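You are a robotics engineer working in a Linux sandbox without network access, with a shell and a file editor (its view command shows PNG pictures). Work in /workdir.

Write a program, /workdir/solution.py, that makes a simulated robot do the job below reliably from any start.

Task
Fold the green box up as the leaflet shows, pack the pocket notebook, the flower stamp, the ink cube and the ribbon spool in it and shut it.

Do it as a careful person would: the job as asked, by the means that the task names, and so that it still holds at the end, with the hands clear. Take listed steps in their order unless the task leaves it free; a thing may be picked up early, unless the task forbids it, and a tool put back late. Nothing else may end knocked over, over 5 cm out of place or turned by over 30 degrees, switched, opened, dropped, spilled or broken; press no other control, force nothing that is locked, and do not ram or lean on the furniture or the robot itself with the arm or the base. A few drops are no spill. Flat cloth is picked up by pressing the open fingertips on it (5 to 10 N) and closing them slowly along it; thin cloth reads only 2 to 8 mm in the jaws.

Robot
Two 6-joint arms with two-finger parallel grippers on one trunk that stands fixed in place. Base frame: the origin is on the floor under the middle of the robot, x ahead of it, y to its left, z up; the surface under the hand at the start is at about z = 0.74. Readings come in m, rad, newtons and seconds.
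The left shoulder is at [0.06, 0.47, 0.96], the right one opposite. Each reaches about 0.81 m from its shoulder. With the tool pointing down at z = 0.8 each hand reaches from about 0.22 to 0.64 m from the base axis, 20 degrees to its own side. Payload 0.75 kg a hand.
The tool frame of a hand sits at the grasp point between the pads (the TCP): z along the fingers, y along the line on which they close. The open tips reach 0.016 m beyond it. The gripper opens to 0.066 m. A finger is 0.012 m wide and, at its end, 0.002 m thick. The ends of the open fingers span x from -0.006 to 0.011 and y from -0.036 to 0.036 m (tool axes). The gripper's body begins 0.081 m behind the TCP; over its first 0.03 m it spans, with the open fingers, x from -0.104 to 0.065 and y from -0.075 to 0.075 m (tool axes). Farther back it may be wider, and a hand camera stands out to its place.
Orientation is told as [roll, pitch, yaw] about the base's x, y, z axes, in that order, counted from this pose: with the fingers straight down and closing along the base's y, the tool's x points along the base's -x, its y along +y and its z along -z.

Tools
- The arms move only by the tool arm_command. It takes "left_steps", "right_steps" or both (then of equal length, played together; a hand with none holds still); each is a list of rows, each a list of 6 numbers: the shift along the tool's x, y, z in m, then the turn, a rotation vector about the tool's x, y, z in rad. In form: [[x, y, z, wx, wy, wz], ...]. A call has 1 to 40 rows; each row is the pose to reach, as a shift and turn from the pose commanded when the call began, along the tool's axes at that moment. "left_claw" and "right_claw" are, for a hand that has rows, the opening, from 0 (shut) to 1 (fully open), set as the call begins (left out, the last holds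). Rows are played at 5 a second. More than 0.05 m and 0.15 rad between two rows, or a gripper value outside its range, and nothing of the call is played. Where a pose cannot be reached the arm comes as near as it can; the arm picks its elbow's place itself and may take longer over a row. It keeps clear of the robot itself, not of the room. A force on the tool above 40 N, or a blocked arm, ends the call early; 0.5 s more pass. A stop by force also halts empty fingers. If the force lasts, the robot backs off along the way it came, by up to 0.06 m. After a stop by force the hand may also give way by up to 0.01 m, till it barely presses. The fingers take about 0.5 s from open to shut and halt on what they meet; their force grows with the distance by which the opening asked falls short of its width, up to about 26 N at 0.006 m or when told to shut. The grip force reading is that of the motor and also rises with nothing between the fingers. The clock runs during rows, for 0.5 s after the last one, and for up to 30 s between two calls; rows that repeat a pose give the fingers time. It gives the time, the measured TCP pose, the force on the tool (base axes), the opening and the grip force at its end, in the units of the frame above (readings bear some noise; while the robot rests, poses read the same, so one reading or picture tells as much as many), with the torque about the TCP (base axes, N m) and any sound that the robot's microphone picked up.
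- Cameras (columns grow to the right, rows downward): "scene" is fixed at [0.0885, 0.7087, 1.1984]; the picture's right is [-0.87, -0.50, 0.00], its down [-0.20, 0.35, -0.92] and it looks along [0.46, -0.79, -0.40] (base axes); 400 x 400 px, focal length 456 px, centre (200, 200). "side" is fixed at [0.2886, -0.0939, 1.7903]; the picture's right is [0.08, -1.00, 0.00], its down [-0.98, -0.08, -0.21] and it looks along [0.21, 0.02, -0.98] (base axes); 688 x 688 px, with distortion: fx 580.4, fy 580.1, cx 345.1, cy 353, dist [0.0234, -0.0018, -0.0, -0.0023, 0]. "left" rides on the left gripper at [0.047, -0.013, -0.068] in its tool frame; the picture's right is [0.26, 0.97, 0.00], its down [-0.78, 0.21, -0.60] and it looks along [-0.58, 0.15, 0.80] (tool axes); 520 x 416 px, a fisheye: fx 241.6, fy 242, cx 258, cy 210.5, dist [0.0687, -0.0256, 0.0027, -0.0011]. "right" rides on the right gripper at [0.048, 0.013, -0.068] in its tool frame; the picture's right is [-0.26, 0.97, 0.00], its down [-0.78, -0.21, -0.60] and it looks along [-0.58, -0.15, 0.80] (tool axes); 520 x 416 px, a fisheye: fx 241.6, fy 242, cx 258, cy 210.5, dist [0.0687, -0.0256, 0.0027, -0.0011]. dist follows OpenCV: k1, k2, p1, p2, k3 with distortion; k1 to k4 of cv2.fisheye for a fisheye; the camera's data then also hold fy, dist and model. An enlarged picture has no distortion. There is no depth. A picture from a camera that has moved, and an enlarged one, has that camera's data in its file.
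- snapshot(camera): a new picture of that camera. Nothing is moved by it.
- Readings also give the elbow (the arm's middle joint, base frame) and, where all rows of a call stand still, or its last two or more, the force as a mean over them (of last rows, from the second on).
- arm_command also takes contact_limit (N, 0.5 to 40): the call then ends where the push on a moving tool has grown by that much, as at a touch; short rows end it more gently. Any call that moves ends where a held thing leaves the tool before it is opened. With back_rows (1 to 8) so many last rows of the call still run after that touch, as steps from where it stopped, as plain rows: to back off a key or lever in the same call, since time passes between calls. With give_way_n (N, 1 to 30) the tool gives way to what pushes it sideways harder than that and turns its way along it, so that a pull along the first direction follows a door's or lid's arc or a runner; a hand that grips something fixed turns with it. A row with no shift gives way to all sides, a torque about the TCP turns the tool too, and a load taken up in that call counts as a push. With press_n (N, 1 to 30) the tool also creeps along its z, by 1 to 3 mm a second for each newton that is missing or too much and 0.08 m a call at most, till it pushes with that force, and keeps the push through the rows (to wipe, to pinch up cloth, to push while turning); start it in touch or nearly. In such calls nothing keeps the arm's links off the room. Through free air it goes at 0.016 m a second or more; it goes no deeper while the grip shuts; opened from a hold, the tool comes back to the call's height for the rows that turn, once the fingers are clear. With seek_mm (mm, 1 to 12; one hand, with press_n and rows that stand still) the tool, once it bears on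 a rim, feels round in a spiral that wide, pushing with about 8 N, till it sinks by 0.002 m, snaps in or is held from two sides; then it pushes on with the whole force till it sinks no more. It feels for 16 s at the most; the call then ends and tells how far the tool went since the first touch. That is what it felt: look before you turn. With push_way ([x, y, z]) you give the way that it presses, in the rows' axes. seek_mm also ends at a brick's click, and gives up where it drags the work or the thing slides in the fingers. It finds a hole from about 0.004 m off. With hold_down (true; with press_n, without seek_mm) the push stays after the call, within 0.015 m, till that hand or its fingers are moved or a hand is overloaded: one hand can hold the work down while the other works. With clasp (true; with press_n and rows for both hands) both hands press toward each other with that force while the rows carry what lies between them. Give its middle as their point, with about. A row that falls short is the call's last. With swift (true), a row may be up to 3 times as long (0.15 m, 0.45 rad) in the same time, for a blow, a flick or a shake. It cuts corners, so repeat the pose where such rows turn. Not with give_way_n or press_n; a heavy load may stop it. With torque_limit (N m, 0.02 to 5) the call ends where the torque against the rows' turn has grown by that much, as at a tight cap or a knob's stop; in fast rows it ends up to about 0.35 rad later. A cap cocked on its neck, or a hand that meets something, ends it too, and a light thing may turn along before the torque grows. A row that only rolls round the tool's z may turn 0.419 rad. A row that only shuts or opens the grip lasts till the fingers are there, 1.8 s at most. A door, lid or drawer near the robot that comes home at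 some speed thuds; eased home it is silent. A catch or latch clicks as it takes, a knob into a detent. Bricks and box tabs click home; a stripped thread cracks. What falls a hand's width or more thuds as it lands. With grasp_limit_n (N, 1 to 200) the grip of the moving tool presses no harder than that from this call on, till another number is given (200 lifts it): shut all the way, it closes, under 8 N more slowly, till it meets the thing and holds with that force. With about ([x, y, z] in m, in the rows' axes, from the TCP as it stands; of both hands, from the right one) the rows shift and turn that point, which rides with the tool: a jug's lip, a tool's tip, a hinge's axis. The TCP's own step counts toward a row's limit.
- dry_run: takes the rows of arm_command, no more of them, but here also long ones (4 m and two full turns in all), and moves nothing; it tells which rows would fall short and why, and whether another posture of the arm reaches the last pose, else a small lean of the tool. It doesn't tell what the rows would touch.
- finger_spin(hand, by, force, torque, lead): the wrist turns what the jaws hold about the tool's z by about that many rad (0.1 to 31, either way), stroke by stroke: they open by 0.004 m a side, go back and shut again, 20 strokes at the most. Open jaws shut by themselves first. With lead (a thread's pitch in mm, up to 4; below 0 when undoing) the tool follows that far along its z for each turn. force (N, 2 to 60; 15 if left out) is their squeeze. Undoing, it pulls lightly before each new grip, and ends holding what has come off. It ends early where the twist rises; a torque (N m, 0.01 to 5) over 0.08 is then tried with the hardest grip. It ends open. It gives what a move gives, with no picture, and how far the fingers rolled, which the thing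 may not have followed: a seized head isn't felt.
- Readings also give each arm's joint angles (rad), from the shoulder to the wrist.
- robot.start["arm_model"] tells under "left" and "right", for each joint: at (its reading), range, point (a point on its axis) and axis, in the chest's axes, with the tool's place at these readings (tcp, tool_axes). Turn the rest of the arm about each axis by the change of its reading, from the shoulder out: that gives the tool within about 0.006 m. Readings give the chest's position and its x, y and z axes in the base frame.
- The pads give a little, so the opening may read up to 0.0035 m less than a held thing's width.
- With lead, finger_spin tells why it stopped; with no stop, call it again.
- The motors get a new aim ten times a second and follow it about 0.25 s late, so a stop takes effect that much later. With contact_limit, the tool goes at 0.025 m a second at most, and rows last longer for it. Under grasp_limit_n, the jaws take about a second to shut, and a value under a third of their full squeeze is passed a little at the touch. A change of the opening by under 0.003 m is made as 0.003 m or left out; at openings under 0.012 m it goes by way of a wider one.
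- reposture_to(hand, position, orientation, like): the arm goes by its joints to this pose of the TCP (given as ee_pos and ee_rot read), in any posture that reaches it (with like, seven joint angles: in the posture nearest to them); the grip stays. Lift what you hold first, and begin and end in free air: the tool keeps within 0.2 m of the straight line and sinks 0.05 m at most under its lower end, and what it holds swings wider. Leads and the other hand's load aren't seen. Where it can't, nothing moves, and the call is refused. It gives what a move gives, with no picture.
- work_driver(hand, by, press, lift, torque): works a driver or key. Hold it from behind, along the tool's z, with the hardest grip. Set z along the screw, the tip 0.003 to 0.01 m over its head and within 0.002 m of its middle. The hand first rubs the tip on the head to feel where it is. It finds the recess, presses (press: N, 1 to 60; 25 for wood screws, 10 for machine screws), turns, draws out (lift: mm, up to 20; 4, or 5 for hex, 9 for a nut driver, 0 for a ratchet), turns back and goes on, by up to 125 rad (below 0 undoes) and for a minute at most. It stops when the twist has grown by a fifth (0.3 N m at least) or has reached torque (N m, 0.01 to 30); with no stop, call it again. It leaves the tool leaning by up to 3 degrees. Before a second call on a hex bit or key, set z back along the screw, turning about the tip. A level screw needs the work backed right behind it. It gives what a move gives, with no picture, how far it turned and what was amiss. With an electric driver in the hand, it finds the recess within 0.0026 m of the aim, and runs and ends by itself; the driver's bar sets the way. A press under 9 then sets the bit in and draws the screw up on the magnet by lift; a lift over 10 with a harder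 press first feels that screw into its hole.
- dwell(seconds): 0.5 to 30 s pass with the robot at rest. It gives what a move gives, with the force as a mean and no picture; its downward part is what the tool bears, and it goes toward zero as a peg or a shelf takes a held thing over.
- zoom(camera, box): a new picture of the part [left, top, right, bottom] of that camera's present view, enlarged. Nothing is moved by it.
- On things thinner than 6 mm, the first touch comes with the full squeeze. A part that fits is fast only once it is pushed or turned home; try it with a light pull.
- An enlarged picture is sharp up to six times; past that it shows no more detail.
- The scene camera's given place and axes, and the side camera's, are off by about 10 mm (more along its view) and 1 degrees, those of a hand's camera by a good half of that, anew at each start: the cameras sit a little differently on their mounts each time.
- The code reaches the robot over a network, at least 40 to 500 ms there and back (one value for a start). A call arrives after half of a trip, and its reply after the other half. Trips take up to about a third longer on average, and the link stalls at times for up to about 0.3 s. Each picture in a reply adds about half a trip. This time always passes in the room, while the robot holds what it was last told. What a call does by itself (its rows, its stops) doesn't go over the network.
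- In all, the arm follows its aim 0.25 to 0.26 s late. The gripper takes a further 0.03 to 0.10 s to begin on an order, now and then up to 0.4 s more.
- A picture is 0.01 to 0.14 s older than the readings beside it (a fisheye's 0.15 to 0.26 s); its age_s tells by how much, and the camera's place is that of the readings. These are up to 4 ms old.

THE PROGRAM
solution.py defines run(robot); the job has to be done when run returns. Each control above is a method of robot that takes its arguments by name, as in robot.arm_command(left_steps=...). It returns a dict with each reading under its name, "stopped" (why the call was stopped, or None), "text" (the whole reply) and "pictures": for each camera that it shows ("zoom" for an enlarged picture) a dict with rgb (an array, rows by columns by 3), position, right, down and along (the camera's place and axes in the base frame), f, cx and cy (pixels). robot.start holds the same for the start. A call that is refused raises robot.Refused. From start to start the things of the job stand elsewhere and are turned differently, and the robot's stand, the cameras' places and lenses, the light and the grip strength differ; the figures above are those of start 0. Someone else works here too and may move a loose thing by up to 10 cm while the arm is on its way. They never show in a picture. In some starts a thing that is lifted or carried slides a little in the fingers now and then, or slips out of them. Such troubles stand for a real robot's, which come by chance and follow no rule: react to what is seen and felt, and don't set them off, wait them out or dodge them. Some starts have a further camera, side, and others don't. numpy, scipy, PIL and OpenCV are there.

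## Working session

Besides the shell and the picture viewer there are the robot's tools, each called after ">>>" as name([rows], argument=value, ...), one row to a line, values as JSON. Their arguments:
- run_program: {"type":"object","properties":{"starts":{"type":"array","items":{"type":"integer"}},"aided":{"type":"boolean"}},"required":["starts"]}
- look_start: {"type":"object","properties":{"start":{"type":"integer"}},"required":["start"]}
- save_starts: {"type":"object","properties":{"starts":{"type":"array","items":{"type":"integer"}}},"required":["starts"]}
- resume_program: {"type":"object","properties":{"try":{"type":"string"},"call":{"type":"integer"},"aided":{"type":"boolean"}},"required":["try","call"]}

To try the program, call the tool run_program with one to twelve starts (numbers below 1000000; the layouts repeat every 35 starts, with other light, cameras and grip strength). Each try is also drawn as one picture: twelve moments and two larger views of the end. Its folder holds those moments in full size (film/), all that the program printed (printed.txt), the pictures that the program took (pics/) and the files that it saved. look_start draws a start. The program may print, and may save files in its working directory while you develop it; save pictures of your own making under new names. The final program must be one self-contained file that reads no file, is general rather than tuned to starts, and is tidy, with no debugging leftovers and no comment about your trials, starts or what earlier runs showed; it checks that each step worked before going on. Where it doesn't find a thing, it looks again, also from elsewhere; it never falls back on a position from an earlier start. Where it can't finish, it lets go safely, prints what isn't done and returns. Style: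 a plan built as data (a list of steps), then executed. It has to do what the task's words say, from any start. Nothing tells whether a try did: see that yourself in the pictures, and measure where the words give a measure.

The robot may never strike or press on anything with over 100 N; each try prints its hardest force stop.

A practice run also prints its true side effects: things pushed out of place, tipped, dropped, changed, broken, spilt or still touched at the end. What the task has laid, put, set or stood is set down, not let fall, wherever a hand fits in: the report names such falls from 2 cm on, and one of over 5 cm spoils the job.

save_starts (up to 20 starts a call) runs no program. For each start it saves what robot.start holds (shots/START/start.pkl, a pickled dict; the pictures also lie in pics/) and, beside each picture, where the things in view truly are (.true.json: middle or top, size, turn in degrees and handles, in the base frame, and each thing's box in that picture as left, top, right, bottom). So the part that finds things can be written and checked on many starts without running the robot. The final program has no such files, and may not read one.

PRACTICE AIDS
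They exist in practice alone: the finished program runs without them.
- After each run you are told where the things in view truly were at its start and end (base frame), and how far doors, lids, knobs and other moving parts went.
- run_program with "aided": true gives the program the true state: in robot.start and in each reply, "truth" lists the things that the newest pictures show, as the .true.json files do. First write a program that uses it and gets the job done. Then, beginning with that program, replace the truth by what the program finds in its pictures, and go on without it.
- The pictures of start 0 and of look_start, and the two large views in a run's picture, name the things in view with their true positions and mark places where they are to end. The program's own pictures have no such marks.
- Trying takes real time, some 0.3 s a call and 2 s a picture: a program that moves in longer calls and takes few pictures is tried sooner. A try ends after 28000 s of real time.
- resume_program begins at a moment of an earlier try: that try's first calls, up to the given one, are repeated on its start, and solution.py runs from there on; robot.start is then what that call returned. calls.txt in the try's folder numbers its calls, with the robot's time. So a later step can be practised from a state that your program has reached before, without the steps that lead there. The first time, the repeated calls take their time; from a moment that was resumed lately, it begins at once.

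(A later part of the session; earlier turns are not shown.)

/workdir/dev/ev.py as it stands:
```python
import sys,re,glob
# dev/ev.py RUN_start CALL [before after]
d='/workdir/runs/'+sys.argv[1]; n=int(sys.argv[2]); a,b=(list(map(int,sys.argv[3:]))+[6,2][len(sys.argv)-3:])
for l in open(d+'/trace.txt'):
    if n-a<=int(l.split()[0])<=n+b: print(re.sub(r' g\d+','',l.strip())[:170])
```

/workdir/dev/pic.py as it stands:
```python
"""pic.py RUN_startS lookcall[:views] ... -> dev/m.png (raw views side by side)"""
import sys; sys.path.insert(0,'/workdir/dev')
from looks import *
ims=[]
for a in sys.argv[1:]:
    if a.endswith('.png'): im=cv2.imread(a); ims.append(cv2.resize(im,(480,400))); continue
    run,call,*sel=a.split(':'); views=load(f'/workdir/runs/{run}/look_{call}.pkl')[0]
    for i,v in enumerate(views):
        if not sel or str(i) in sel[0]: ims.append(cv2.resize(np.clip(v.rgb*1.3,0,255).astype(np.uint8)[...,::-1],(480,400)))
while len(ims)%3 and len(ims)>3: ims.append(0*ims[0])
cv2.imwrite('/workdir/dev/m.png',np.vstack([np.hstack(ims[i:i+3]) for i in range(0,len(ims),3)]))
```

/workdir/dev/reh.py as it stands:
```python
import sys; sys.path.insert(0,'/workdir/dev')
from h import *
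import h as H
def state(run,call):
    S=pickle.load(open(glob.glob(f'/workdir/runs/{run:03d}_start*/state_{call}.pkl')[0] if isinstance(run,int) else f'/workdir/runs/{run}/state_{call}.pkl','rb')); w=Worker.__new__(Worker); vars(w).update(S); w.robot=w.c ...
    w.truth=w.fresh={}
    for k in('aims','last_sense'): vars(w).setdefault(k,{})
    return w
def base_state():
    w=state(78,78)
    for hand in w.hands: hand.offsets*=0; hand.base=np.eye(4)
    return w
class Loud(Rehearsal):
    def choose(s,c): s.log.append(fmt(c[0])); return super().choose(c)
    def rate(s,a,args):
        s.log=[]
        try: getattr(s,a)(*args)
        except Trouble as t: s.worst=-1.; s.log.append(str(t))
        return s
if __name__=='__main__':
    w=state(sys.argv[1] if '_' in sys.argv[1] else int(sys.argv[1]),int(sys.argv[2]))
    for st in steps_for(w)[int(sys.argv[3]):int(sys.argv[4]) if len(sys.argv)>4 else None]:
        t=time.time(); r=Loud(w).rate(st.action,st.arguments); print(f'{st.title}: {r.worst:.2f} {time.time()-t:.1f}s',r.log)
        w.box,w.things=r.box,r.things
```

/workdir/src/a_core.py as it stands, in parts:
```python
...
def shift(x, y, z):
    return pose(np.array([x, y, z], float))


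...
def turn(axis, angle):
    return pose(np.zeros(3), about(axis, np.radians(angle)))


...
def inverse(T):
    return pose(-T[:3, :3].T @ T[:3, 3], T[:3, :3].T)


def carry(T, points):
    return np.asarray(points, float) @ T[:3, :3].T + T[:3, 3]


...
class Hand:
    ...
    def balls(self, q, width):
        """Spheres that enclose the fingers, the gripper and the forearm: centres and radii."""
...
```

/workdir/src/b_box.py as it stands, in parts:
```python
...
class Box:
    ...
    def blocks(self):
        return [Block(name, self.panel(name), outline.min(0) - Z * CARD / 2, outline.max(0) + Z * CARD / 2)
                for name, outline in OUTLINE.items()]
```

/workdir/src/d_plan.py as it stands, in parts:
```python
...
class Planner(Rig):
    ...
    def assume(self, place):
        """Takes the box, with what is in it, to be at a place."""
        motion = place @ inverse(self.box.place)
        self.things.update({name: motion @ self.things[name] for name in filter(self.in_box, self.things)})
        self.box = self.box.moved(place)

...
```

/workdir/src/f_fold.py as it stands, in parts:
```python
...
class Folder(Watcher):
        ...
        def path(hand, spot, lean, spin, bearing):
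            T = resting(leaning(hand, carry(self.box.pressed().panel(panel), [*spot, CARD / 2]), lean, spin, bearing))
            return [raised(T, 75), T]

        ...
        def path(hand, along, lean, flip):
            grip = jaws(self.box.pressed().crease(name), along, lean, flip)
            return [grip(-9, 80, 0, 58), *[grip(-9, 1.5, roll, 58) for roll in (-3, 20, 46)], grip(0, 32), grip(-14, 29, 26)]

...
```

```bash
cd /workdir; python3 dev/ev.py 117_start64 1135 8 1; echo; awk '$1>=1083 && $1<=1103' runs/117_start45/trace.txt | cut -c1-120; grep -h "  table" runs/117_start63/log.txt | cut -c1-220; ls runs/117_start63/pics | awk -F_ '$1>=970' | grep png | tr '\n' ' '; ls runs/117_start64/film runs/117_start45/film | tr '\n' ' '
```

```text
1127 2160s anchor:266<approach:27 | r [-2 -95 98] m[-2 -1 0] F[-3 -2 0] w0
1131 2162s pin_front:64<shut_lid:184 | r* [0 -59 55] m[0 -1 -1] F[-6 -3 5] w0
1132 2164s press:30<pin_front:66 | r* [1 -58 48] m[1 -1 1] F[-8 -4 9] w0
1133 2165s press:31<pin_front:66 | r* [1 -58 48] m[1 0 1] F[-9 -5 11] w0
1134 2166s press:32<pin_front:66 | r* [1 -57 48] m[1 0 1] F[2 -2 13] w0
1135 2172s travel:154<approach:26 | l* [0 255 2] m[0 2 9] F[-3 0 0] w0 | r [1 -57 48] m[1 0 1] F[-3 -2 1] w0
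1136 2173s let_go:161<perform:173 | l* [0 255 2] m[0 0 0] F[-3 1 1] w0 | r [1 -58 48] m[0 0 0] F[-2 -2 1] w0

1083 2088s travel:154<park:164
1084 2089s anchor:266<park:165
1085 2095s travel:154<approach:26 | r* [-156 277 95] m[0 2 -1] F[9 2 1] w66 g0
1086 2095s anchor:266<approach:27 | r [-156 276 95] m[0 1 -1] F[-1 0 -1] w66 g0
1088 2097s put:136<pack:169 | r* [-172 276 28] m[1 2 0] F[9 3 4] w56 g0
1089 2098s settle:362<put:137 | r* [-173 276 28] m[0 2 0] F[8 3 4] w56 g0
1090 2099s settle:362<put:137 | r* [-173 276 28] m[0 2 0] F[8 3 1] w56 g0
1091 2100s settle:362<put:137 | r* [-174 274 28] m[0 -1 0] F[11 4 3] w56 g0
1092 2102s put:138<pack:169 | r* [-179 273 4] m[1 -2 0] F[10 4 4] w56 g0
1093 2103s settle:362<put:141 | r* [-180 274 4] m[-1 -1 0] F[6 1 3] w56 g0
1094 2105s put:142<pack:169 | r* [-180 274 4] m[-1 -1 0] F[9 3 2] w33 g21
1095 2112s put:148<pack:169 | r* [-48 -26 70] m[3 -2 0] F[10 14 1] w33 g21
1096 2113s settle:362<put:151 | r* [-50 -25 69] m[1 -1 -1] F[-2 -2 2] w33 g21
1097 2114s settle:362<put:151 | r* [-51 -24 67] m[0 0 -3] F[0 -1 2] w33 g21
1098 2115s settle:362<put:151 | r* [-53 -25 73] m[-2 -1 3] F[-15 -17 -3] w33 g21
  table [ 155. -730.] leaflet (602,-108,-12.0) ['scene', 'side'] {'pn': '(249,378,81.0)', 'rs': '(314,-375,-9.7)', 'fs': '(228,240,-76.5)', 'ic': '(230,-428,36.0)'}
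1001_right.png 1002_zoom.png 1003_zoom.png 1010_right.png 1015_left.png 1016_right.png 1017_zoom.png 1018_zoom.png 1023_left.png 1024_zoom.png 1025_zoom.png 1038_left.png 1039_right.png 1040_zoom.png 1041_zoom.png 1047_left.png 1048_scene.png 1049_side.png 1052_left.png 1053_scene.png 1054_side.png 1057_left.png 1058_scene.png 1059_side.png 1062_left.png 1063_scene.png 1064_side.png 1075_left.png 1076_right.png 1077_zoom.png 1078_zoom.png 1079_scene.png 1080_side.png 1085_left.png 1086_scene.png 1087_side.png 1090_left.png 1091_scene.png 1092_side.png 1095_left.png 1096_scene.png 1097_side.png 1100_left.png 1101_scene.png 1102_side.png 1113_left.png 1114_right.png 1115_zoom.png 1116_zoom.png 1117_scene.png 1118_side.png 1123_left.png 1124_scene.png 1125_side.png 1128_left.png 1129_scene.png 1130_side.png 1133_left.png 1134_scene.png 1135_side.png 1138_left.png 1139_scene.png 1140_side.png 1151_left.png 1152_right.png 1153_zoom.png 1154_zoom.png 1155_scene.png 1156_side.png 1161_left.png 1162_scene.png 1163_side.png 1166_left.png 1167_scene.png 1168_side.png 1171_left.png 1172_scene.png 1173_side.png 1176_left.png 1177_scene.png 1178_side.png 1189_left.png 1190_right.png 1191_zoom.png 1192_zoom.png 1193_scene.png 1194_side.png 1199_left.png 1200_scene.png 1201_side.png 1204_left.png 1205_scene.png 1206_side.png 1209_left.png 1210_scene.png 1211_side.png 1214_left.png 1215_scene.png 1216_side.png 1227_left.png 1228_right.png 1229_zoom.png 1230_zoom.png 1231_scene.png 1232_side.png 970_left.png 971_zoom.png 972_zoom.png 979_left.png 984_left.png 985_right.png 986_zoom.png 987_zoom.png 992_right.png runs/117_start45/film: 00_0s.png 01_78s.png 02_137s.png 03_263s.png 04_515s.png 05_708s.png 06_982s.png 07_1218s.png 08_1663s.png 09_2199s.png 10_2314s.png 11_2444s.png  runs/117_start64/film: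 00_0s.png 01_51s.png 02_145s.png 03_214s.png 04_371s.png 05_582s.png 06_802s.png 07_997s.png 08_1407s.png 09_1754s.png 10_2206s.png 11_2338s.png 
```

```bash
cd /workdir; cat > /tmp/t4.py <<'E'
import sys; sys.path.insert(0,'/workdir/dev')
from reh import *
class L(Loud):
    def play(s,postures,pushes=None,widths=None,**k):
        for h,q in postures.items():
            q=np.array(q); ce,ra=h.balls(q,max(h.width,(widths or {}).get(h,0))); best=[]
            for b in s.box.blocks():
                local=carry(inverse(b.frame),ce); g=np.linalg.norm(local-np.clip(local,b.low,b.high),axis=-1)-ra
                i,j=np.unravel_index(g.argmin(),g.shape); best.append((round(g[i,j]),b.name,f'row {i}/{len(q)} ball {j}',np.round(carry(inverse(s.box.place),ce[i,j]))))
            print('  ',sys._getframe(1).f_code.co_name,h.name[0],*min(best,key=lambda x:x[0]))
        super().play(postures,pushes,widths,**k)
w=state('117_start45',1061); w.assume(shift(411,-36,w.box.place[2,3])@turn(2,-178.5)); print(w.box.angle['back wall'],w.box.angle['lid'])
print(L(w).rate('pack',['ink cube']).log)
E
python3 /tmp/t4.py; python3 dev/pic.py runs/117_start63/pics/1047_left.png runs/117_start63/pics/1049_side.png runs/117_start63/pics/1048_scene.png; grep -c . runs/117_start45/trace.txt; ls runs/117_start45/pics | awk -F_ '$1>=1075 && $1<1200' | grep png | tr '\n' ' '
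```

```text
34.75139538550923 1.344524460351577
   travel r 16 lid flap row 23/24 ball 18 [-44. 266. 178.]
   move_both r -10 lid flap row 3/5 ball 18 [-59. 267. 123.]
   move_both r -8 lid row 0/8 ball 18 [-63. 268. 106.]
   move_both r 2 lid row 0/6 ball 19 [-93. 270. 111.]
   move_both r -10 lid flap row 1/30 ball 18 [-68. 268. 122.]
   move_both r 14 base row 6/7 ball 0 [-50. -26.  20.]
   move_both r 6 base row 2/5 ball 0 [-50. -26.  12.]
   move_both r 6 base row 0/4 ball 0 [-50. -30.  12.]
   move_both r 13 base row 0/9 ball 0 [-48. -30.  20.]
['r 0.74 go=0,si=0,le=-15,fl=1']
906
1078_right.png 1079_zoom.png 1080_zoom.png 1085_right.png 1090_left.png 1091_right.png 1092_zoom.png 1093_zoom.png 1098_left.png 1109_left.png 1110_zoom.png 1111_zoom.png 1118_left.png 1123_left.png 1124_right.png 1125_zoom.png 1126_zoom.png 1132_left.png 1133_zoom.png 1134_zoom.png 1145_left.png 1146_right.png 1147_zoom.png 1148_zoom.png 1153_right.png 1165_right.png 1166_zoom.png 1167_zoom.png 1168_right.png 1169_zoom.png 1170_zoom.png 1177_right.png 1182_left.png 1183_right.png 1184_zoom.png 1185_zoom.png 1199_left.png 
```

View /workdir/dev/m.png

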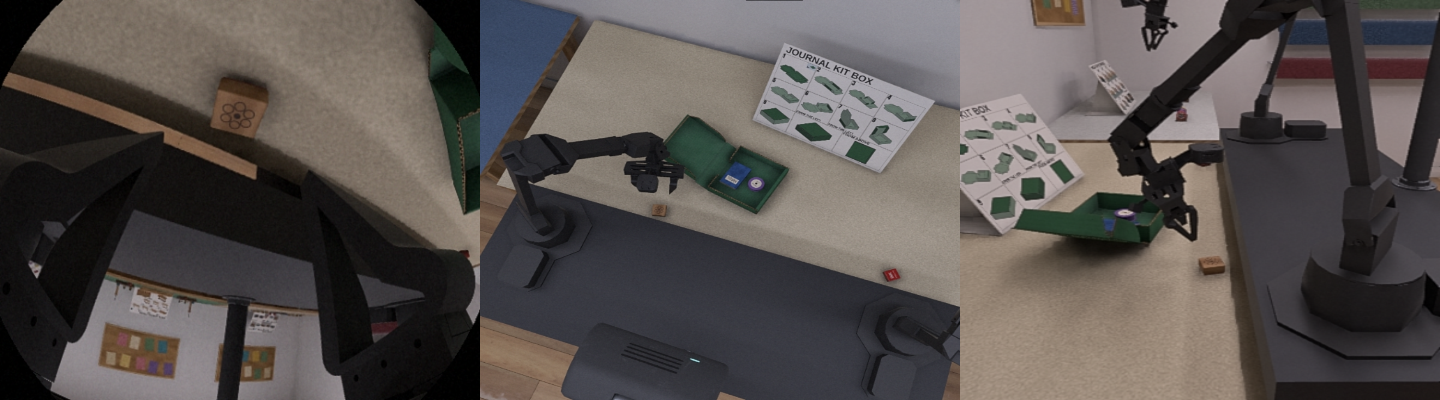

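```bash
cd /workdir; ls; wc -l src/*; cat dev/build.sh; cat solution.py
```

```text
dev
old
pics
runs
shots
solution.py
src
start0
   367 src/a_core.py
    99 src/b_box.py
   477 src/c_see.py
   165 src/d_plan.py
   228 src/e_watch.py
   373 src/f_fold.py
   203 src/g_lid.py
   270 src/h_pack.py
   209 src/i_run.py
  2391 total
#!/bin/bash
cat /workdir/src/[a-z]_*.py > ${1:-/workdir/solution.py}
import sys; sys.path.insert(0,'/workdir/dev')
from h import *
run=trial(whole(0),None,True)
```

```bash
cd /workdir; cat src/g_lid* src/h_pack*
```

```text
# ---------------------------------------------------------------- the lid

Hold = namedtuple("Hold", "hand wall above down")


class Closer(Folder):
    """Raises and shuts the lid."""

    def lid_hands(self):
        """The hand on the side of the lid and the other one."""
        return self.hands[::self.box.side()]

    def lid_ways(self, hand, boxes, name, out, first=None):
        """The ways to push the lid through the states of the boxes, with the fingertips so far out on a panel."""
        def path(hand, along, lean, swing, spin):
            axes = self.box.place @ turn(2, swing) @ turn(0, -lean) @ DOWN @ turn(2, spin)
            return ([pose(carry(self.box.place, [along, *first]), axes[:3, :3])] if first else []) + [
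                touching(box.panel(name), name, along, out, axes) for box in boxes]

        return self.choices([hand], path, 0, ["lid", "lid flap"],
                            lambda along, lean, swing, spin: 0.005 * abs(swing) + 0.004 * abs(along),
                            stages=boxes[:1] * bool(first) + boxes, other=False, room=15,
                            along=(-25, 0, 25), lean=(40, 48), swing=range(-45, 46, 15), spin=range(0, 360, 45))

    def clear_of(self, ways, width, work):
        """Chooses the best of the ways that keeps clear of the other hand's way of working."""
        others = work.hand.balls(work.postures, 0)
        gaps = [ball_gap(way.hand.balls(way.postures[:, None], width), others).min() for way in ways]
        ways = [way._replace(score=min(way.score, gap / 20)) for way, gap in zip(ways, gaps) if gap > 3]
        if not ways:
            raise Trouble("no hand can hold the box")
        return self.choose(sorted(ways, key=lambda way: -way.score))

    def front_hold(self, hand, box, work):
        """The best way for a hand to clamp the front wall."""
        def path(hand, along, lean, flip):
            T = jaws(self.box.crease("front wall"), along, lean, flip)(-3, 28)
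            return [T @ shift(0, 0, -55), T]

        ways = self.choices([hand], path, 24, FRONT, lambda along, lean, flip: 0.005 * abs(lean) + 0.008 * abs(along), [box],
                            other=False, room=15, along=range(-40, 41, 10), lean=(-30, -15, 0, 15, 30), flip=(0, 1))
        return Hold(hand, "front wall", *hand.at(self.clear_of(ways, 24, work).postures))

    def from_front(self, lean, swing, spin):
        """The axes of a hand that points at the box from before its front wall."""
        return self.box.place @ turn(2, swing) @ turn(0, lean) @ DOWN @ turn(2, spin)

    def pin_front(self, hand, boxes, work):
        """Holds the box down with a finger's flank on the top of its front wall; harder where the wings may rub."""
        top = self.box.folded({"front wall": 90, "wall top": 90}).panel("wall top")

        def path(hand, **options):
            T = touching(top, "wall top", 0, 24, self.from_front(**options))
            return [raised(T, 25) @ shift(0, 0, -45), raised(T, 9), T]

        ways = self.choices([hand], path, 0, FRONT, lambda lean, swing, spin: 0.005 * abs(swing) + 0.01 * (55 - lean), boxes,
                            other=False, room=15, lean=(45, 55), swing=(-40, -20, 0, 20, 40), spin=range(0, 360, 45))
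        away, above, down = hand.at(self.clear_of(ways, 0, work).postures)
        self.park(work.hand)
        self.approach(hand, away, 0)
        self.check_box(hand)
        self.move(hand, above)
        self.settle(hand, 2, 2)
        self.press(hand, down, 10 if self.box.angle["lid"] < 35 else 20)
        return above, away

    def take_hold(self, hold):
        """Clamps a wall; the front wall only lightly, since a hard grip eases its tabs out."""
        self.park(self.other(hold.hand))
        self.approach(hold.hand, hold.above, 24)
        self.check_box(hold.hand)
        self.move(hold.hand, hold.down)
        self.settle(hold.hand)
        self.stay(hold.hand, 6, width=0, grasp_limit_n=11 if hold.wall in FRONT else 200)
        if not self.gripping(hold.hand, 0.8, 13):
            raise Trouble("the jaws missed the wall")

    def drop_hold(self, hold):
        self.ease(hold.hand, hold.down, width=24, hold=2, grasp_limit_n=200)
        self.move(hold.hand, hold.above)

    def raise_back(self, angle):
        """Lifts the box by its front wall to get under the lid, then pushes the back wall up to the angle."""
        hand, holder = self.lid_hands()
        folds = [(12, 3), (20, 6), (30, 10), *[(wall, 14) for wall in np.linspace(45, angle, 4)]]
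        boxes = [self.box.folded({"back wall": wall, "lid": lid}) for wall, lid in folds]
        last = "lid" if self.box.angle["lid flap"] > 45 else "lid flap"
        way = self.choose(self.lid_ways(hand, boxes, last, LENGTH[last] - 23, (CREASE[last][1, 3] + LENGTH[last] - 16, 18)))
        hold = self.front_hold(holder, boxes[-1], way)
        under, *sweep = hand.at(way.postures)
        behind = pose(50 * self.box.place[:3, 1])
        self.take_hold(hold)
        self.move(holder, raised(hold.down, 75))
        self.approach(hand, raised(behind @ under, 90), 0)
        self.move(hand, behind @ under, under)
        self.move_both({holder: [hold.down], hand: [sweep[0]]}, {holder: -5 * Z}, step=6)
        self.move(hand, *sweep[1:])
        self.wait(10)
        self.move(hand, *sweep[-2:2:-1], behind @ sweep[3])
        self.box.angle.update({"back wall": angle / 2 - 2, "lid": 2})
        self.drop_hold(hold)

    def lay_back(self):
        """Presses the raised lid back on the table, where its wings and flap can be folded."""
        hand, holder = self.lid_hands()
        boxes = [self.box.folded({name: share * self.box.angle[name] for name in LID}) for share in np.linspace(1, 0, 6)]

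        def path(hand, along, lean, spin):
            axes = leaning(hand, carry(self.box.place, [along, 200, 0]), lean, spin)
            poses = [touching(box.panel("lid"), "lid", along, 70, axes, 1) for box in boxes]
            return [raised(poses[0], 50), *poses]

        way = self.choose(self.choices([hand], path, 0, LID, lambda along, lean, spin: 0.01 * abs(lean) + 0.003 * abs(along),
                                       stages=boxes[:1] + boxes, other=False, room=15,
                                       along=(-25, 0, 25), lean=(-10, 0, 10, 20), spin=range(0, 360, 45)))
        above, *down = hand.at(way.postures)
        way_out = self.pin_front(holder, boxes[:1], way)
        self.approach(hand, above, 0)
        self.move(hand, *down, step=8)
        self.press(hand, down[-1], 8)
        self.wait(10)
        self.box.angle.update(boxes[-1].angle)
        self.let_up(hand)
        self.ease(holder, *way_out, step=8)

    def lid_at(self, hand, angle):
        """The pose straight below the hand in which it holds the lid at an angle."""
        T = hand.at(hand.goal)
        panel = self.box.folded({"back wall": 90, "lid": angle}).panel("lid")
        fingers = carry(inverse(panel) @ T, SHUT_FINGERS)
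        return raised(T, (-CARD / 2 - fingers[fingers[:, 1] < LENGTH["lid"], 2].max()) / panel[2, 2])

    def lower_lid(self, hand, angle, force):
        """Takes the lid down in short stretches and makes sure that it follows."""
        start = self.box.angle["lid"]
        hand.trim = np.zeros(6)
        for self.box.angle["lid"] in np.linspace(start, angle, int(abs(angle - start) / 6) + 2)[1:]:
            self.move(hand, self.lid_at(hand, self.box.angle["lid"]), step=4, push=-force * Z)
            if self.miss(hand)[2] < -13:
                raise Trouble("the lid catches on a wall")
        self.keep_still(hand)

    def tuck_flap(self, hand, holder):
        """Pushes the flap in past the front wall while the lid comes down on it; farther in if it lands on the wall."""
        lid = self.box.angle["lid"]
        flap = inverse(self.box.place) @ self.box.folded({"lid flap": 90}).panel("lid flap")
        height = max(carry(flap, [0, LENGTH["lid flap"], 0])[2] + 13, 72)

        def path(hand, **options):
            return [pose(carry(self.box.place, [0, y, height + up]), self.from_front(**options)[:3, :3])
                    for y, up in ((-125, 22), (-98, 0), (-66, 0), (-64, -11))]

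        way = self.choose(self.choices([holder], path, 0, [*FRONT, "lid", "lid flap"],
                                       lambda lean, swing, spin: 0.005 * abs(swing), room=15, lean=(50, 60),
                                       swing=(-40, -20, 0, 20, 40), spin=range(0, 360, 45)))
        away, before, pushed, low = holder.at(way.postures)
        inward = self.box.place[:3, 1]
        self.approach(holder, away, 0)
        self.move(holder, before)
        self.settle(holder)
        for farther in (0, 5, 10):
            self.move_both({hand: [self.lid_at(hand, lid)], holder: [pose(farther * inward) @ pushed]},
                           {hand: np.zeros(3), holder: 5 * inward}, step=3)
            self.settle(holder)
            self.move_both({hand: [self.lid_at(hand, 80)], holder: [pose(farther * inward) @ low]}, {hand: -2 * Z},
                           step=2, hold=2)
            if self.miss(hand)[2] > -3.5:
                break
        else:
            raise Trouble("the flap does not go in")
        self.ease(holder, before, away)

    def shut_lid(self):
        """Swings the lid over while the other hand holds the box, tucks the flap in and presses the lid home."""
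        hand, holder = self.lid_hands()
        wall, lid = self.box.angle["back wall"], self.box.angle["lid"]
        end = max(48, lid + 3)
        folds = zip((wall - 12, wall, (wall + 90) / 2, 90, 90, 90), lid + (end - lid) * np.array([0, 0, 0.1, 0.2, 0.6, 1]))
        boxes = [self.box.folded(dict(zip(LID, fold))) for fold in folds]
        way = self.choose(self.lid_ways(hand, boxes, "lid", 115))
        sweep = hand.at(way.postures)
        way_out = self.pin_front(holder, boxes[-1:], way)
        self.approach(hand, sweep[0], 0)
        self.move(hand, *sweep[1:])
        self.keep_still(hand)
        self.box.angle.update(boxes[-1].angle)
        self.ease(holder, *way_out, step=8)
        self.park(holder)
        self.lower_lid(hand, 70, 1.5)
        held = dict(self.box.angle)
        self.look([], [holder])
        self.box.angle = held
        self.tuck_flap(hand, holder)
        self.box.angle.update({"lid": 80, "lid flap": 100})
        self.park(holder)
        self.lower_lid(hand, 90, 6)
        self.press(hand, self.lid_at(hand, 90), 16)
        self.wait(10)
        self.box.angle.update({"lid": 90, "lid flap": 90})
        self.let_up(hand, 100)
        self.wait(10)


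# ---------------------------------------------------------------- moving things and the box

GRIP_HEIGHT = 6.0
CREEP = 0.2  # the share of their way by which fingertips slide on card that they drag
WALLS = ["front wall", "left side", "right side"]


def between(A, B, share, yaw):
    """Level poses on the straight way from A to B, turning by yaw."""
    share = np.asarray(share, float)
    return pose(A[:3, 3] + share[..., None] * (B - A)[:3, 3], about(2, np.radians(heading(A) + share * yaw)))


def hull_balls(name, places):
    """Small spheres on the faces of a thing in each of the places."""
    half = THINGS[name].size / 2 - 4
    points = grid(*[np.linspace(-half[i], half[i], int(half[i] / 8) + 2) for i in (0, 1)], 4).reshape(-1, 3)
    if THINGS[name].corners > 4:
        points[:, :2] *= np.minimum(1, half[0] / (np.hypot(*points[:, :2].T) + 1e-9))[:, None]
    return points @ np.swapaxes(places[..., :3, :3], -1, -2) + places[..., None, :3, 3], np.full(len(points), 4.0)


class Packer(Closer):
    """Slides the box, and carries the things."""

    def gap_round(self, name, places, but=(), boxes=None):
        """The free room round a thing in each of the places."""
        balls = hull_balls(name, places)
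        return np.min([block_gap(block, *balls) for block in self.obstacles(boxes) if block.name not in (name, *but)], 0)

    def grips(self, name, goals, release):
        """The ways to take a thing by its sides and to put it at one of the goals, opening by release there."""
        kind, place = THINGS[name], self.things[name]

        def path(hand, goal, side, lean, flip):
            grip = shift(0, 0, GRIP_HEIGHT) @ turn(2, 90) @ turn(1, lean) @ DOWN @ turn(2, 180 * flip)
            ends = place @ turn(2, side) @ grip, goals[goal] @ grip
            return [ends[0] @ shift(0, 0, -95), ends[0], ends[1], ends[1] @ shift(0, 0, -70)]

        ways = []
        for hand in self.hands:
            mixes = [dict(goal=goal, side=side, lean=lean, flip=flip) for goal in range(len(goals))
                     for side in range(0, 360, kind.period) for lean in LEANS for flip in (0, 1)]
            q = hand.solve(np.array([path(hand, **mix) for mix in mixes]))
            margin = np.minimum(hand.margin(q[:, :2]), hand.margin(q[:, 2:]))
            for i in np.flatnonzero(margin > 0):
                ways.append(Choice(min(margin[i] / 0.2, 1) - 0.012 * abs(mixes[i]["lean"]) - 0.01 * mixes[i]["goal"]
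                                   - 0.04 * np.abs(q[i, 1] - q[i, 2]).max(), hand, mixes[i], q[i]))
        found = []
        for way in sorted(ways, key=lambda way: -way.score)[:300]:
            rooms = [self.clearance(way.hand, q, min(kind.size[0] + more, OPEN), [name, "base"], None, False).min()
                     for q, more in ((way.postures[:2], 22), (way.postures[2:], release))]
            if min(rooms) > 0:
                found.append(way._replace(score=way.score + min(min(rooms) / 8 - 1, 0)))
            if found and max(other.score for other in found) >= way.score:
                break
        if not found:
            raise Trouble(f"no grip takes the {name} where it belongs")
        return sorted(found, key=lambda way: -way.score)

    def see_thing(self, hand, name):
        """Looks at a thing from the hand; returns how far it lies from where it was expected."""
        known = self.things[name]
        area = [(known[i, 3] - 170, known[i, 3] + 170) for i in (0, 1)]
        if self.note_things([self.view(hand.name)], [name], area, 1.0):
            self.seek([name])
            return np.inf
        yaw = wrap(heading(self.things[name]) - heading(known), THINGS[name].period) * (THINGS[name].corners <= 4)
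        self.things[name] = pose(self.things[name][:3, 3], known[:3, :3]) @ turn(2, yaw)
        return np.linalg.norm((self.things[name] - known)[:2, 3]) + abs(yaw)

    def carry_way(self, hand, name, grip, start, goal):
        """Level poses for a held thing from start to goal, as low over the table as they can be."""
        heights, found = np.array([14, 36, 62, 90, 125, 160, 195, 230]), []
        boxes = [self.box.folded({"back wall": sway * self.box.angle["back wall"]}) for sway in (0.8, 1.2)]
        corners = [[carry(self.box.place, [side * x, y, 0]) for y in ys]
                   for side in (-1, 1) for x in (120, 165) for ys in ((0,), (120,), (300, 60))]
        for vias, extra in itertools.product([[]] + corners, (0, 360, -360)):
            stops = np.array([start[:3, 3], *vias, goal[:3, 3]])
            gone = np.r_[0, np.linalg.norm(np.diff(stops, axis=0), axis=1).cumsum()]
            yaw = wrap(heading(goal) - heading(start)) + extra
            share = np.linspace(0, 1, int(max(gone[-1] / 20, abs(yaw) / 8)) + 3)
            level = between(start, goal, np.clip(share / 0.8, 0, 1), yaw)
            level[:, :2, 3] = np.stack([np.interp(share * gone[-1], gone, stops[:, i]) for i in (0, 1)], 1)
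            if hand.margin(np.r_[[hand.goal], hand.solve(level @ grip)]) <= 0:
                continue
            poses = pose(heights[:, None] * Z)[:, None] @ level
            q = hand.solve(poses @ grip)
            room = np.minimum(self.gap_round(name, poses, (), boxes) + 4, self.clearance(hand, q, hand.width, None, boxes))
            room[hand.margin(q[..., None, :]) <= 0] = 0
            room[:2, inset(INSIDE, carry(inverse(self.box.place), level[:, :3, 3])) > 0] = 0
            room[:2, [0, -1]] = np.maximum(room[:2, [0, -1]], room[2, [0, -1]])
            for least, cost in ((15, 1), (8, 3), (1, 9)):
                lifts = sliding_window_view(np.pad((room > least).argmax(0), 2, mode="edge"), 5).max(1)
                if (room[lifts, np.arange(len(level))] > least).all():
                    falls = heights[lifts] + 400 * (inset(self.table, level[:, :3, 3]) < 15)
                    found.append((cost * np.maximum(falls, 25).sum(), list(poses[lifts, np.arange(len(level))])))
        if not found:
            raise Trouble(f"no free way for the {name}")
        return min(found, key=lambda way: way[0])[1]

    def follow_box(self, hand, goal):
        """Takes a hand that is over the box, and its goal, along if the box has been moved."""
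        before = self.box.place
        try:
            self.check_box(hand)
        except Trouble:
            self.read_box(self.box_views([hand]), [])
            self.move(hand, self.box.place @ inverse(before) @ hand.at(hand.goal))
            self.settle(hand)
        return self.box.place @ inverse(before) @ goal

    def set_down(self, hand, T, release):
        """Lowers the load till it rests, lets it go and draws the fingers back."""
        self.move(hand, T, step=3, push=-2 * Z, hold=2)
        hand.load = None
        self.ease(hand, T, width=min(hand.width + release + 1.5, OPEN), hold=3, grasp_limit_n=200)
        self.move(hand, T @ shift(0, 0, -70), step=8)

    def put(self, name, goals, release):
        """Takes a thing to one of the goals."""
        size = THINGS[name].size
        for _ in range(4):
            way = self.choose(self.grips(name, goals, release))
            hand, known = way.hand, self.things[name]
            self.park(self.other(hand))
            self.approach(hand, way.postures[0], OPEN)
            if self.see_thing(hand, name) < 12:
                break
        else:
            raise Trouble(f"the {name} keeps moving")
        start, goal = self.things[name] @ turn(2, way.options["side"]), goals[way.options["goal"]]
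        grip = inverse(known @ turn(2, way.options["side"])) @ hand.at(way.postures[1])
        self.move(hand, start @ grip @ shift(0, 0, -size[2] - 4), width=min(size[0] + 22, OPEN), step=15)
        self.settle(hand)
        self.move(hand, start @ grip, step=4, hold=1)
        if hand.at()[2, 3] - (start @ grip)[2, 3] > size[2] - GRIP_HEIGHT - 5:
            raise Trouble(f"a finger came down on the {name}")
        self.settle(hand, 2, 2)
        self.stay(hand, 6, width=0, grasp_limit_n=22)
        if not self.gripping(hand, size[0] - 6, size[0] + 4):
            raise Trouble(f"the jaws missed the {name}")
        hand.load = name
        del self.things[name]
        poses = self.carry_way(hand, name, grip, start, goal)
        self.move(hand, *[T @ grip for T in poses], step=20, swing=8)
        if not self.gripping(hand, size[0] - 6, size[0] + 6):
            raise Trouble(f"the {name} slipped out")
        self.settle(hand)
        if inset(INSIDE, carry(inverse(self.box.place), goal[:3, 3])) > 0:
            goal = self.follow_box(hand, goal)
        self.move(hand, raised(goal @ grip, 8), step=8)
        if self.miss(hand)[2] < -8:
            raise Trouble(f"the {name} does not come down")
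        self.settle(hand, 2)
        self.set_down(hand, goal @ grip, release)
        self.things[name] = goal
        self.see_thing(hand, name)

    def pack(self, name):
        slot = THINGS[name].slot
        places = dict.fromkeys(slot[0, 3] * np.array([1, -1, 1.07, -1.07]))
        goals = [self.box.place @ shift(x - slot[0, 3], 0, 0) @ slot for x in places]
        gaps = np.array([self.gap_round(name, goal, ["base"]) for goal in goals])
        if gaps.max() < 0:
            raise Trouble(f"the {name}'s place in the box is taken")
        self.put(name, list(itertools.compress(goals, gaps >= min(gaps.max(), 6))), 7)

    def put_aside(self, name):
        """Takes a thing out of the way, to a free place far out at its side of the table."""
        side, radius = np.sign(self.things[name][1, 3]), np.linalg.norm(footprint(name), axis=1).max()
        spots = grid(np.arange(240, 600, 20), side * np.arange(320, 600, 20), TABLE).reshape(-1, 3)
        gaps = np.minimum(*[self.gap_round(name, pose(spots) @ turn(2, yaw)) for yaw in (0, 90)])
        costs = np.linalg.norm((spots[:, :2] - (390, 500 * side)) * (0.5, 1), axis=1) - 2 * np.minimum(gaps, 50)
        free = np.flatnonzero((inset(self.table, spots) > radius + 15) & (gaps > 25))
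        if not len(free):
            raise Trouble(f"there is no room to put the {name} aside")
        self.put(name, [pose(spots[i]) @ turn(2, yaw) for i in sorted(free, key=costs.item)[:3] for yaw in (0, 90)], 16)

    def drag(self, boxes):
        """Presses a hand on each end of the lying box and takes it through the places of the boxes."""
        first, last = boxes[0].place, boxes[-1].place
        boxes = [*boxes, self.box.moved(between(first, last, 1 + CREEP, wrap(heading(last) - heading(first))))]

        def path(hand, spot, lean, spin, bearing):
            poses = [resting(leaning(hand, carry(box.place, [*spot, CARD / 2]), lean, spin, bearing)) for box in boxes]
            return [raised(poses[0], 75), *poses, raised(poses[-1], 75)]

        def on_table(ys):
            return [spot for spot in itertools.product((0, -35, 35), ys)
                    if inset(self.table, np.array([carry(box.place, [*spot, 0]) for box in boxes])).min() > 30]

        creep = 1.5 * CREEP * (inverse(first) @ last)[1, 3]
        front = (-160 - min(creep, 0), -100, -50, 0) if self.box.angle["inner wall"] < 3 else (0, 50)
        back = (305 - 45 * (self.box.angle["lid flap"] > 3) - max(creep, 0), 205, 160)
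        ways = [self.choices([hand], path, 0, [*FRONT, "lid", "lid flap"],
                             lambda spot, lean, spin, bearing: 0.006 * lean + 0.002 * np.hypot(spot[0], spot[1] - ys[0]),
                             stages=[boxes[0], *boxes, boxes[-1]], other=False,
                             spot=on_table(ys), lean=(10, 25, 40), spin=range(0, 360, 45), bearing=(0, -50, 50))[:12]
                for hand, ys in zip(self.lid_hands(), (back, front))]
        pair = max(itertools.product(*ways), key=lambda pair: sum(way.score for way in pair) + min(
            ball_gap(*[way.hand.balls(way.postures, 0) for way in pair]).min() / 15, 3))
        paths = {way.hand: path(self.choose([way]).hand, **way.options) for way in pair}
        self.park()
        for hand, poses in paths.items():
            self.approach(hand, poses[0], 0)
        self.check_box(hand)
        for hand, poses in paths.items():
            self.move(hand, raised(poses[1], 5), step=20)
            self.press(hand, poses[1], 9)
        self.move_both({hand: poses[2:-1] for hand, poses in paths.items()},
                       {hand: 8 * unit((poses[-2] - poses[1])[:3, 3]) - 9 * Z for hand, poses in paths.items()}, hold=2)
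        self.box.place = last
        for hand in paths:
            self.let_up(hand)

    def tow_ways(self, boxes):
        """The ways to clamp a standing wall and to take the box through the places of the boxes."""
        def path(hand, wall, along, lean, flip):
            poses = [jaws(box.crease(wall), along, lean, flip)(-3 * (wall in FRONT), 30) for box in boxes]
            return [poses[0] @ shift(0, 0, -55), *poses, poses[-1] @ shift(0, 0, -55)]

        with suppress(Trouble):
            return self.choices(self.hands, path, 18, FRONT + WALLS,
                                lambda wall, along, lean, flip: 0.008 * abs(lean) + 0.001 * abs(along) + 0.2 * (wall in FRONT),
                                stages=[boxes[0], *boxes, boxes[-1]], other=False, room=12,
                                wall=[name for name in WALLS if 84 < self.box.angle[name] < 102],
                                along=(-30, 0, 30), lean=(-30, -15, 0, 15, 30), flip=(0, 1))

    def tow(self, way, goal):
        above, down, *along, away = way.hand.at(way.postures)
        self.take_hold(Hold(way.hand, way.options["wall"], above, down))
        self.move(way.hand, *[raised(T, 1.5) for T in along], step=8, swing=2, hold=2)
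        self.settle(way.hand, 1, 3)
        self.box.place = goal
        self.drop_hold(Hold(way.hand, way.options["wall"], away, along[-1]))

    def slide(self, goal):
        """Moves the box, with what is in it, along the table."""
        start, packed = self.box.place, list(filter(self.in_box, self.things))
        boxes = [self.box.moved(place) for place in between(start, goal, np.linspace(0, 1, 7), wrap(heading(goal) - heading(start)))]
        gaps = [self.leaflet_gap(box) for box in boxes]
        if min(gaps) < min(gaps[0] - 2, 5):
            raise Trouble("the box would touch the leaflet")
        self.brush_past(boxes, set(self.things) - set(packed))
        inside = {name: self.things.pop(name) for name in packed}
        try:
            ways, lying = self.tow_ways(boxes), self.box.angle["back wall"] < 12
            if ways and (ways[0].score > 0.3 or not lying):
                self.tow(self.choose(ways), goal)
            elif lying:
                self.drag(boxes)
            else:
                raise Trouble("no hand can tow the box")
        finally:
            self.things.update({name: self.box.place @ inverse(start) @ place for name, place in inside.items()})

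    def leaflet_gap(self, box):
        return block_gap(self.leaflet, np.concatenate([carry(box.panel(name), OUTLINE[name]) for name in PANELS]), 0)

    def brush_past(self, boxes, names):
        for name in names:
            balls = hull_balls(name, self.things[name])
            if min(block_gap(block, *balls) for box in boxes for block in box.blocks()) < 14:
                self.in_the_way(name)

    def in_the_way(self, name):
        raise Trouble(f"the {name} is in the way")
```

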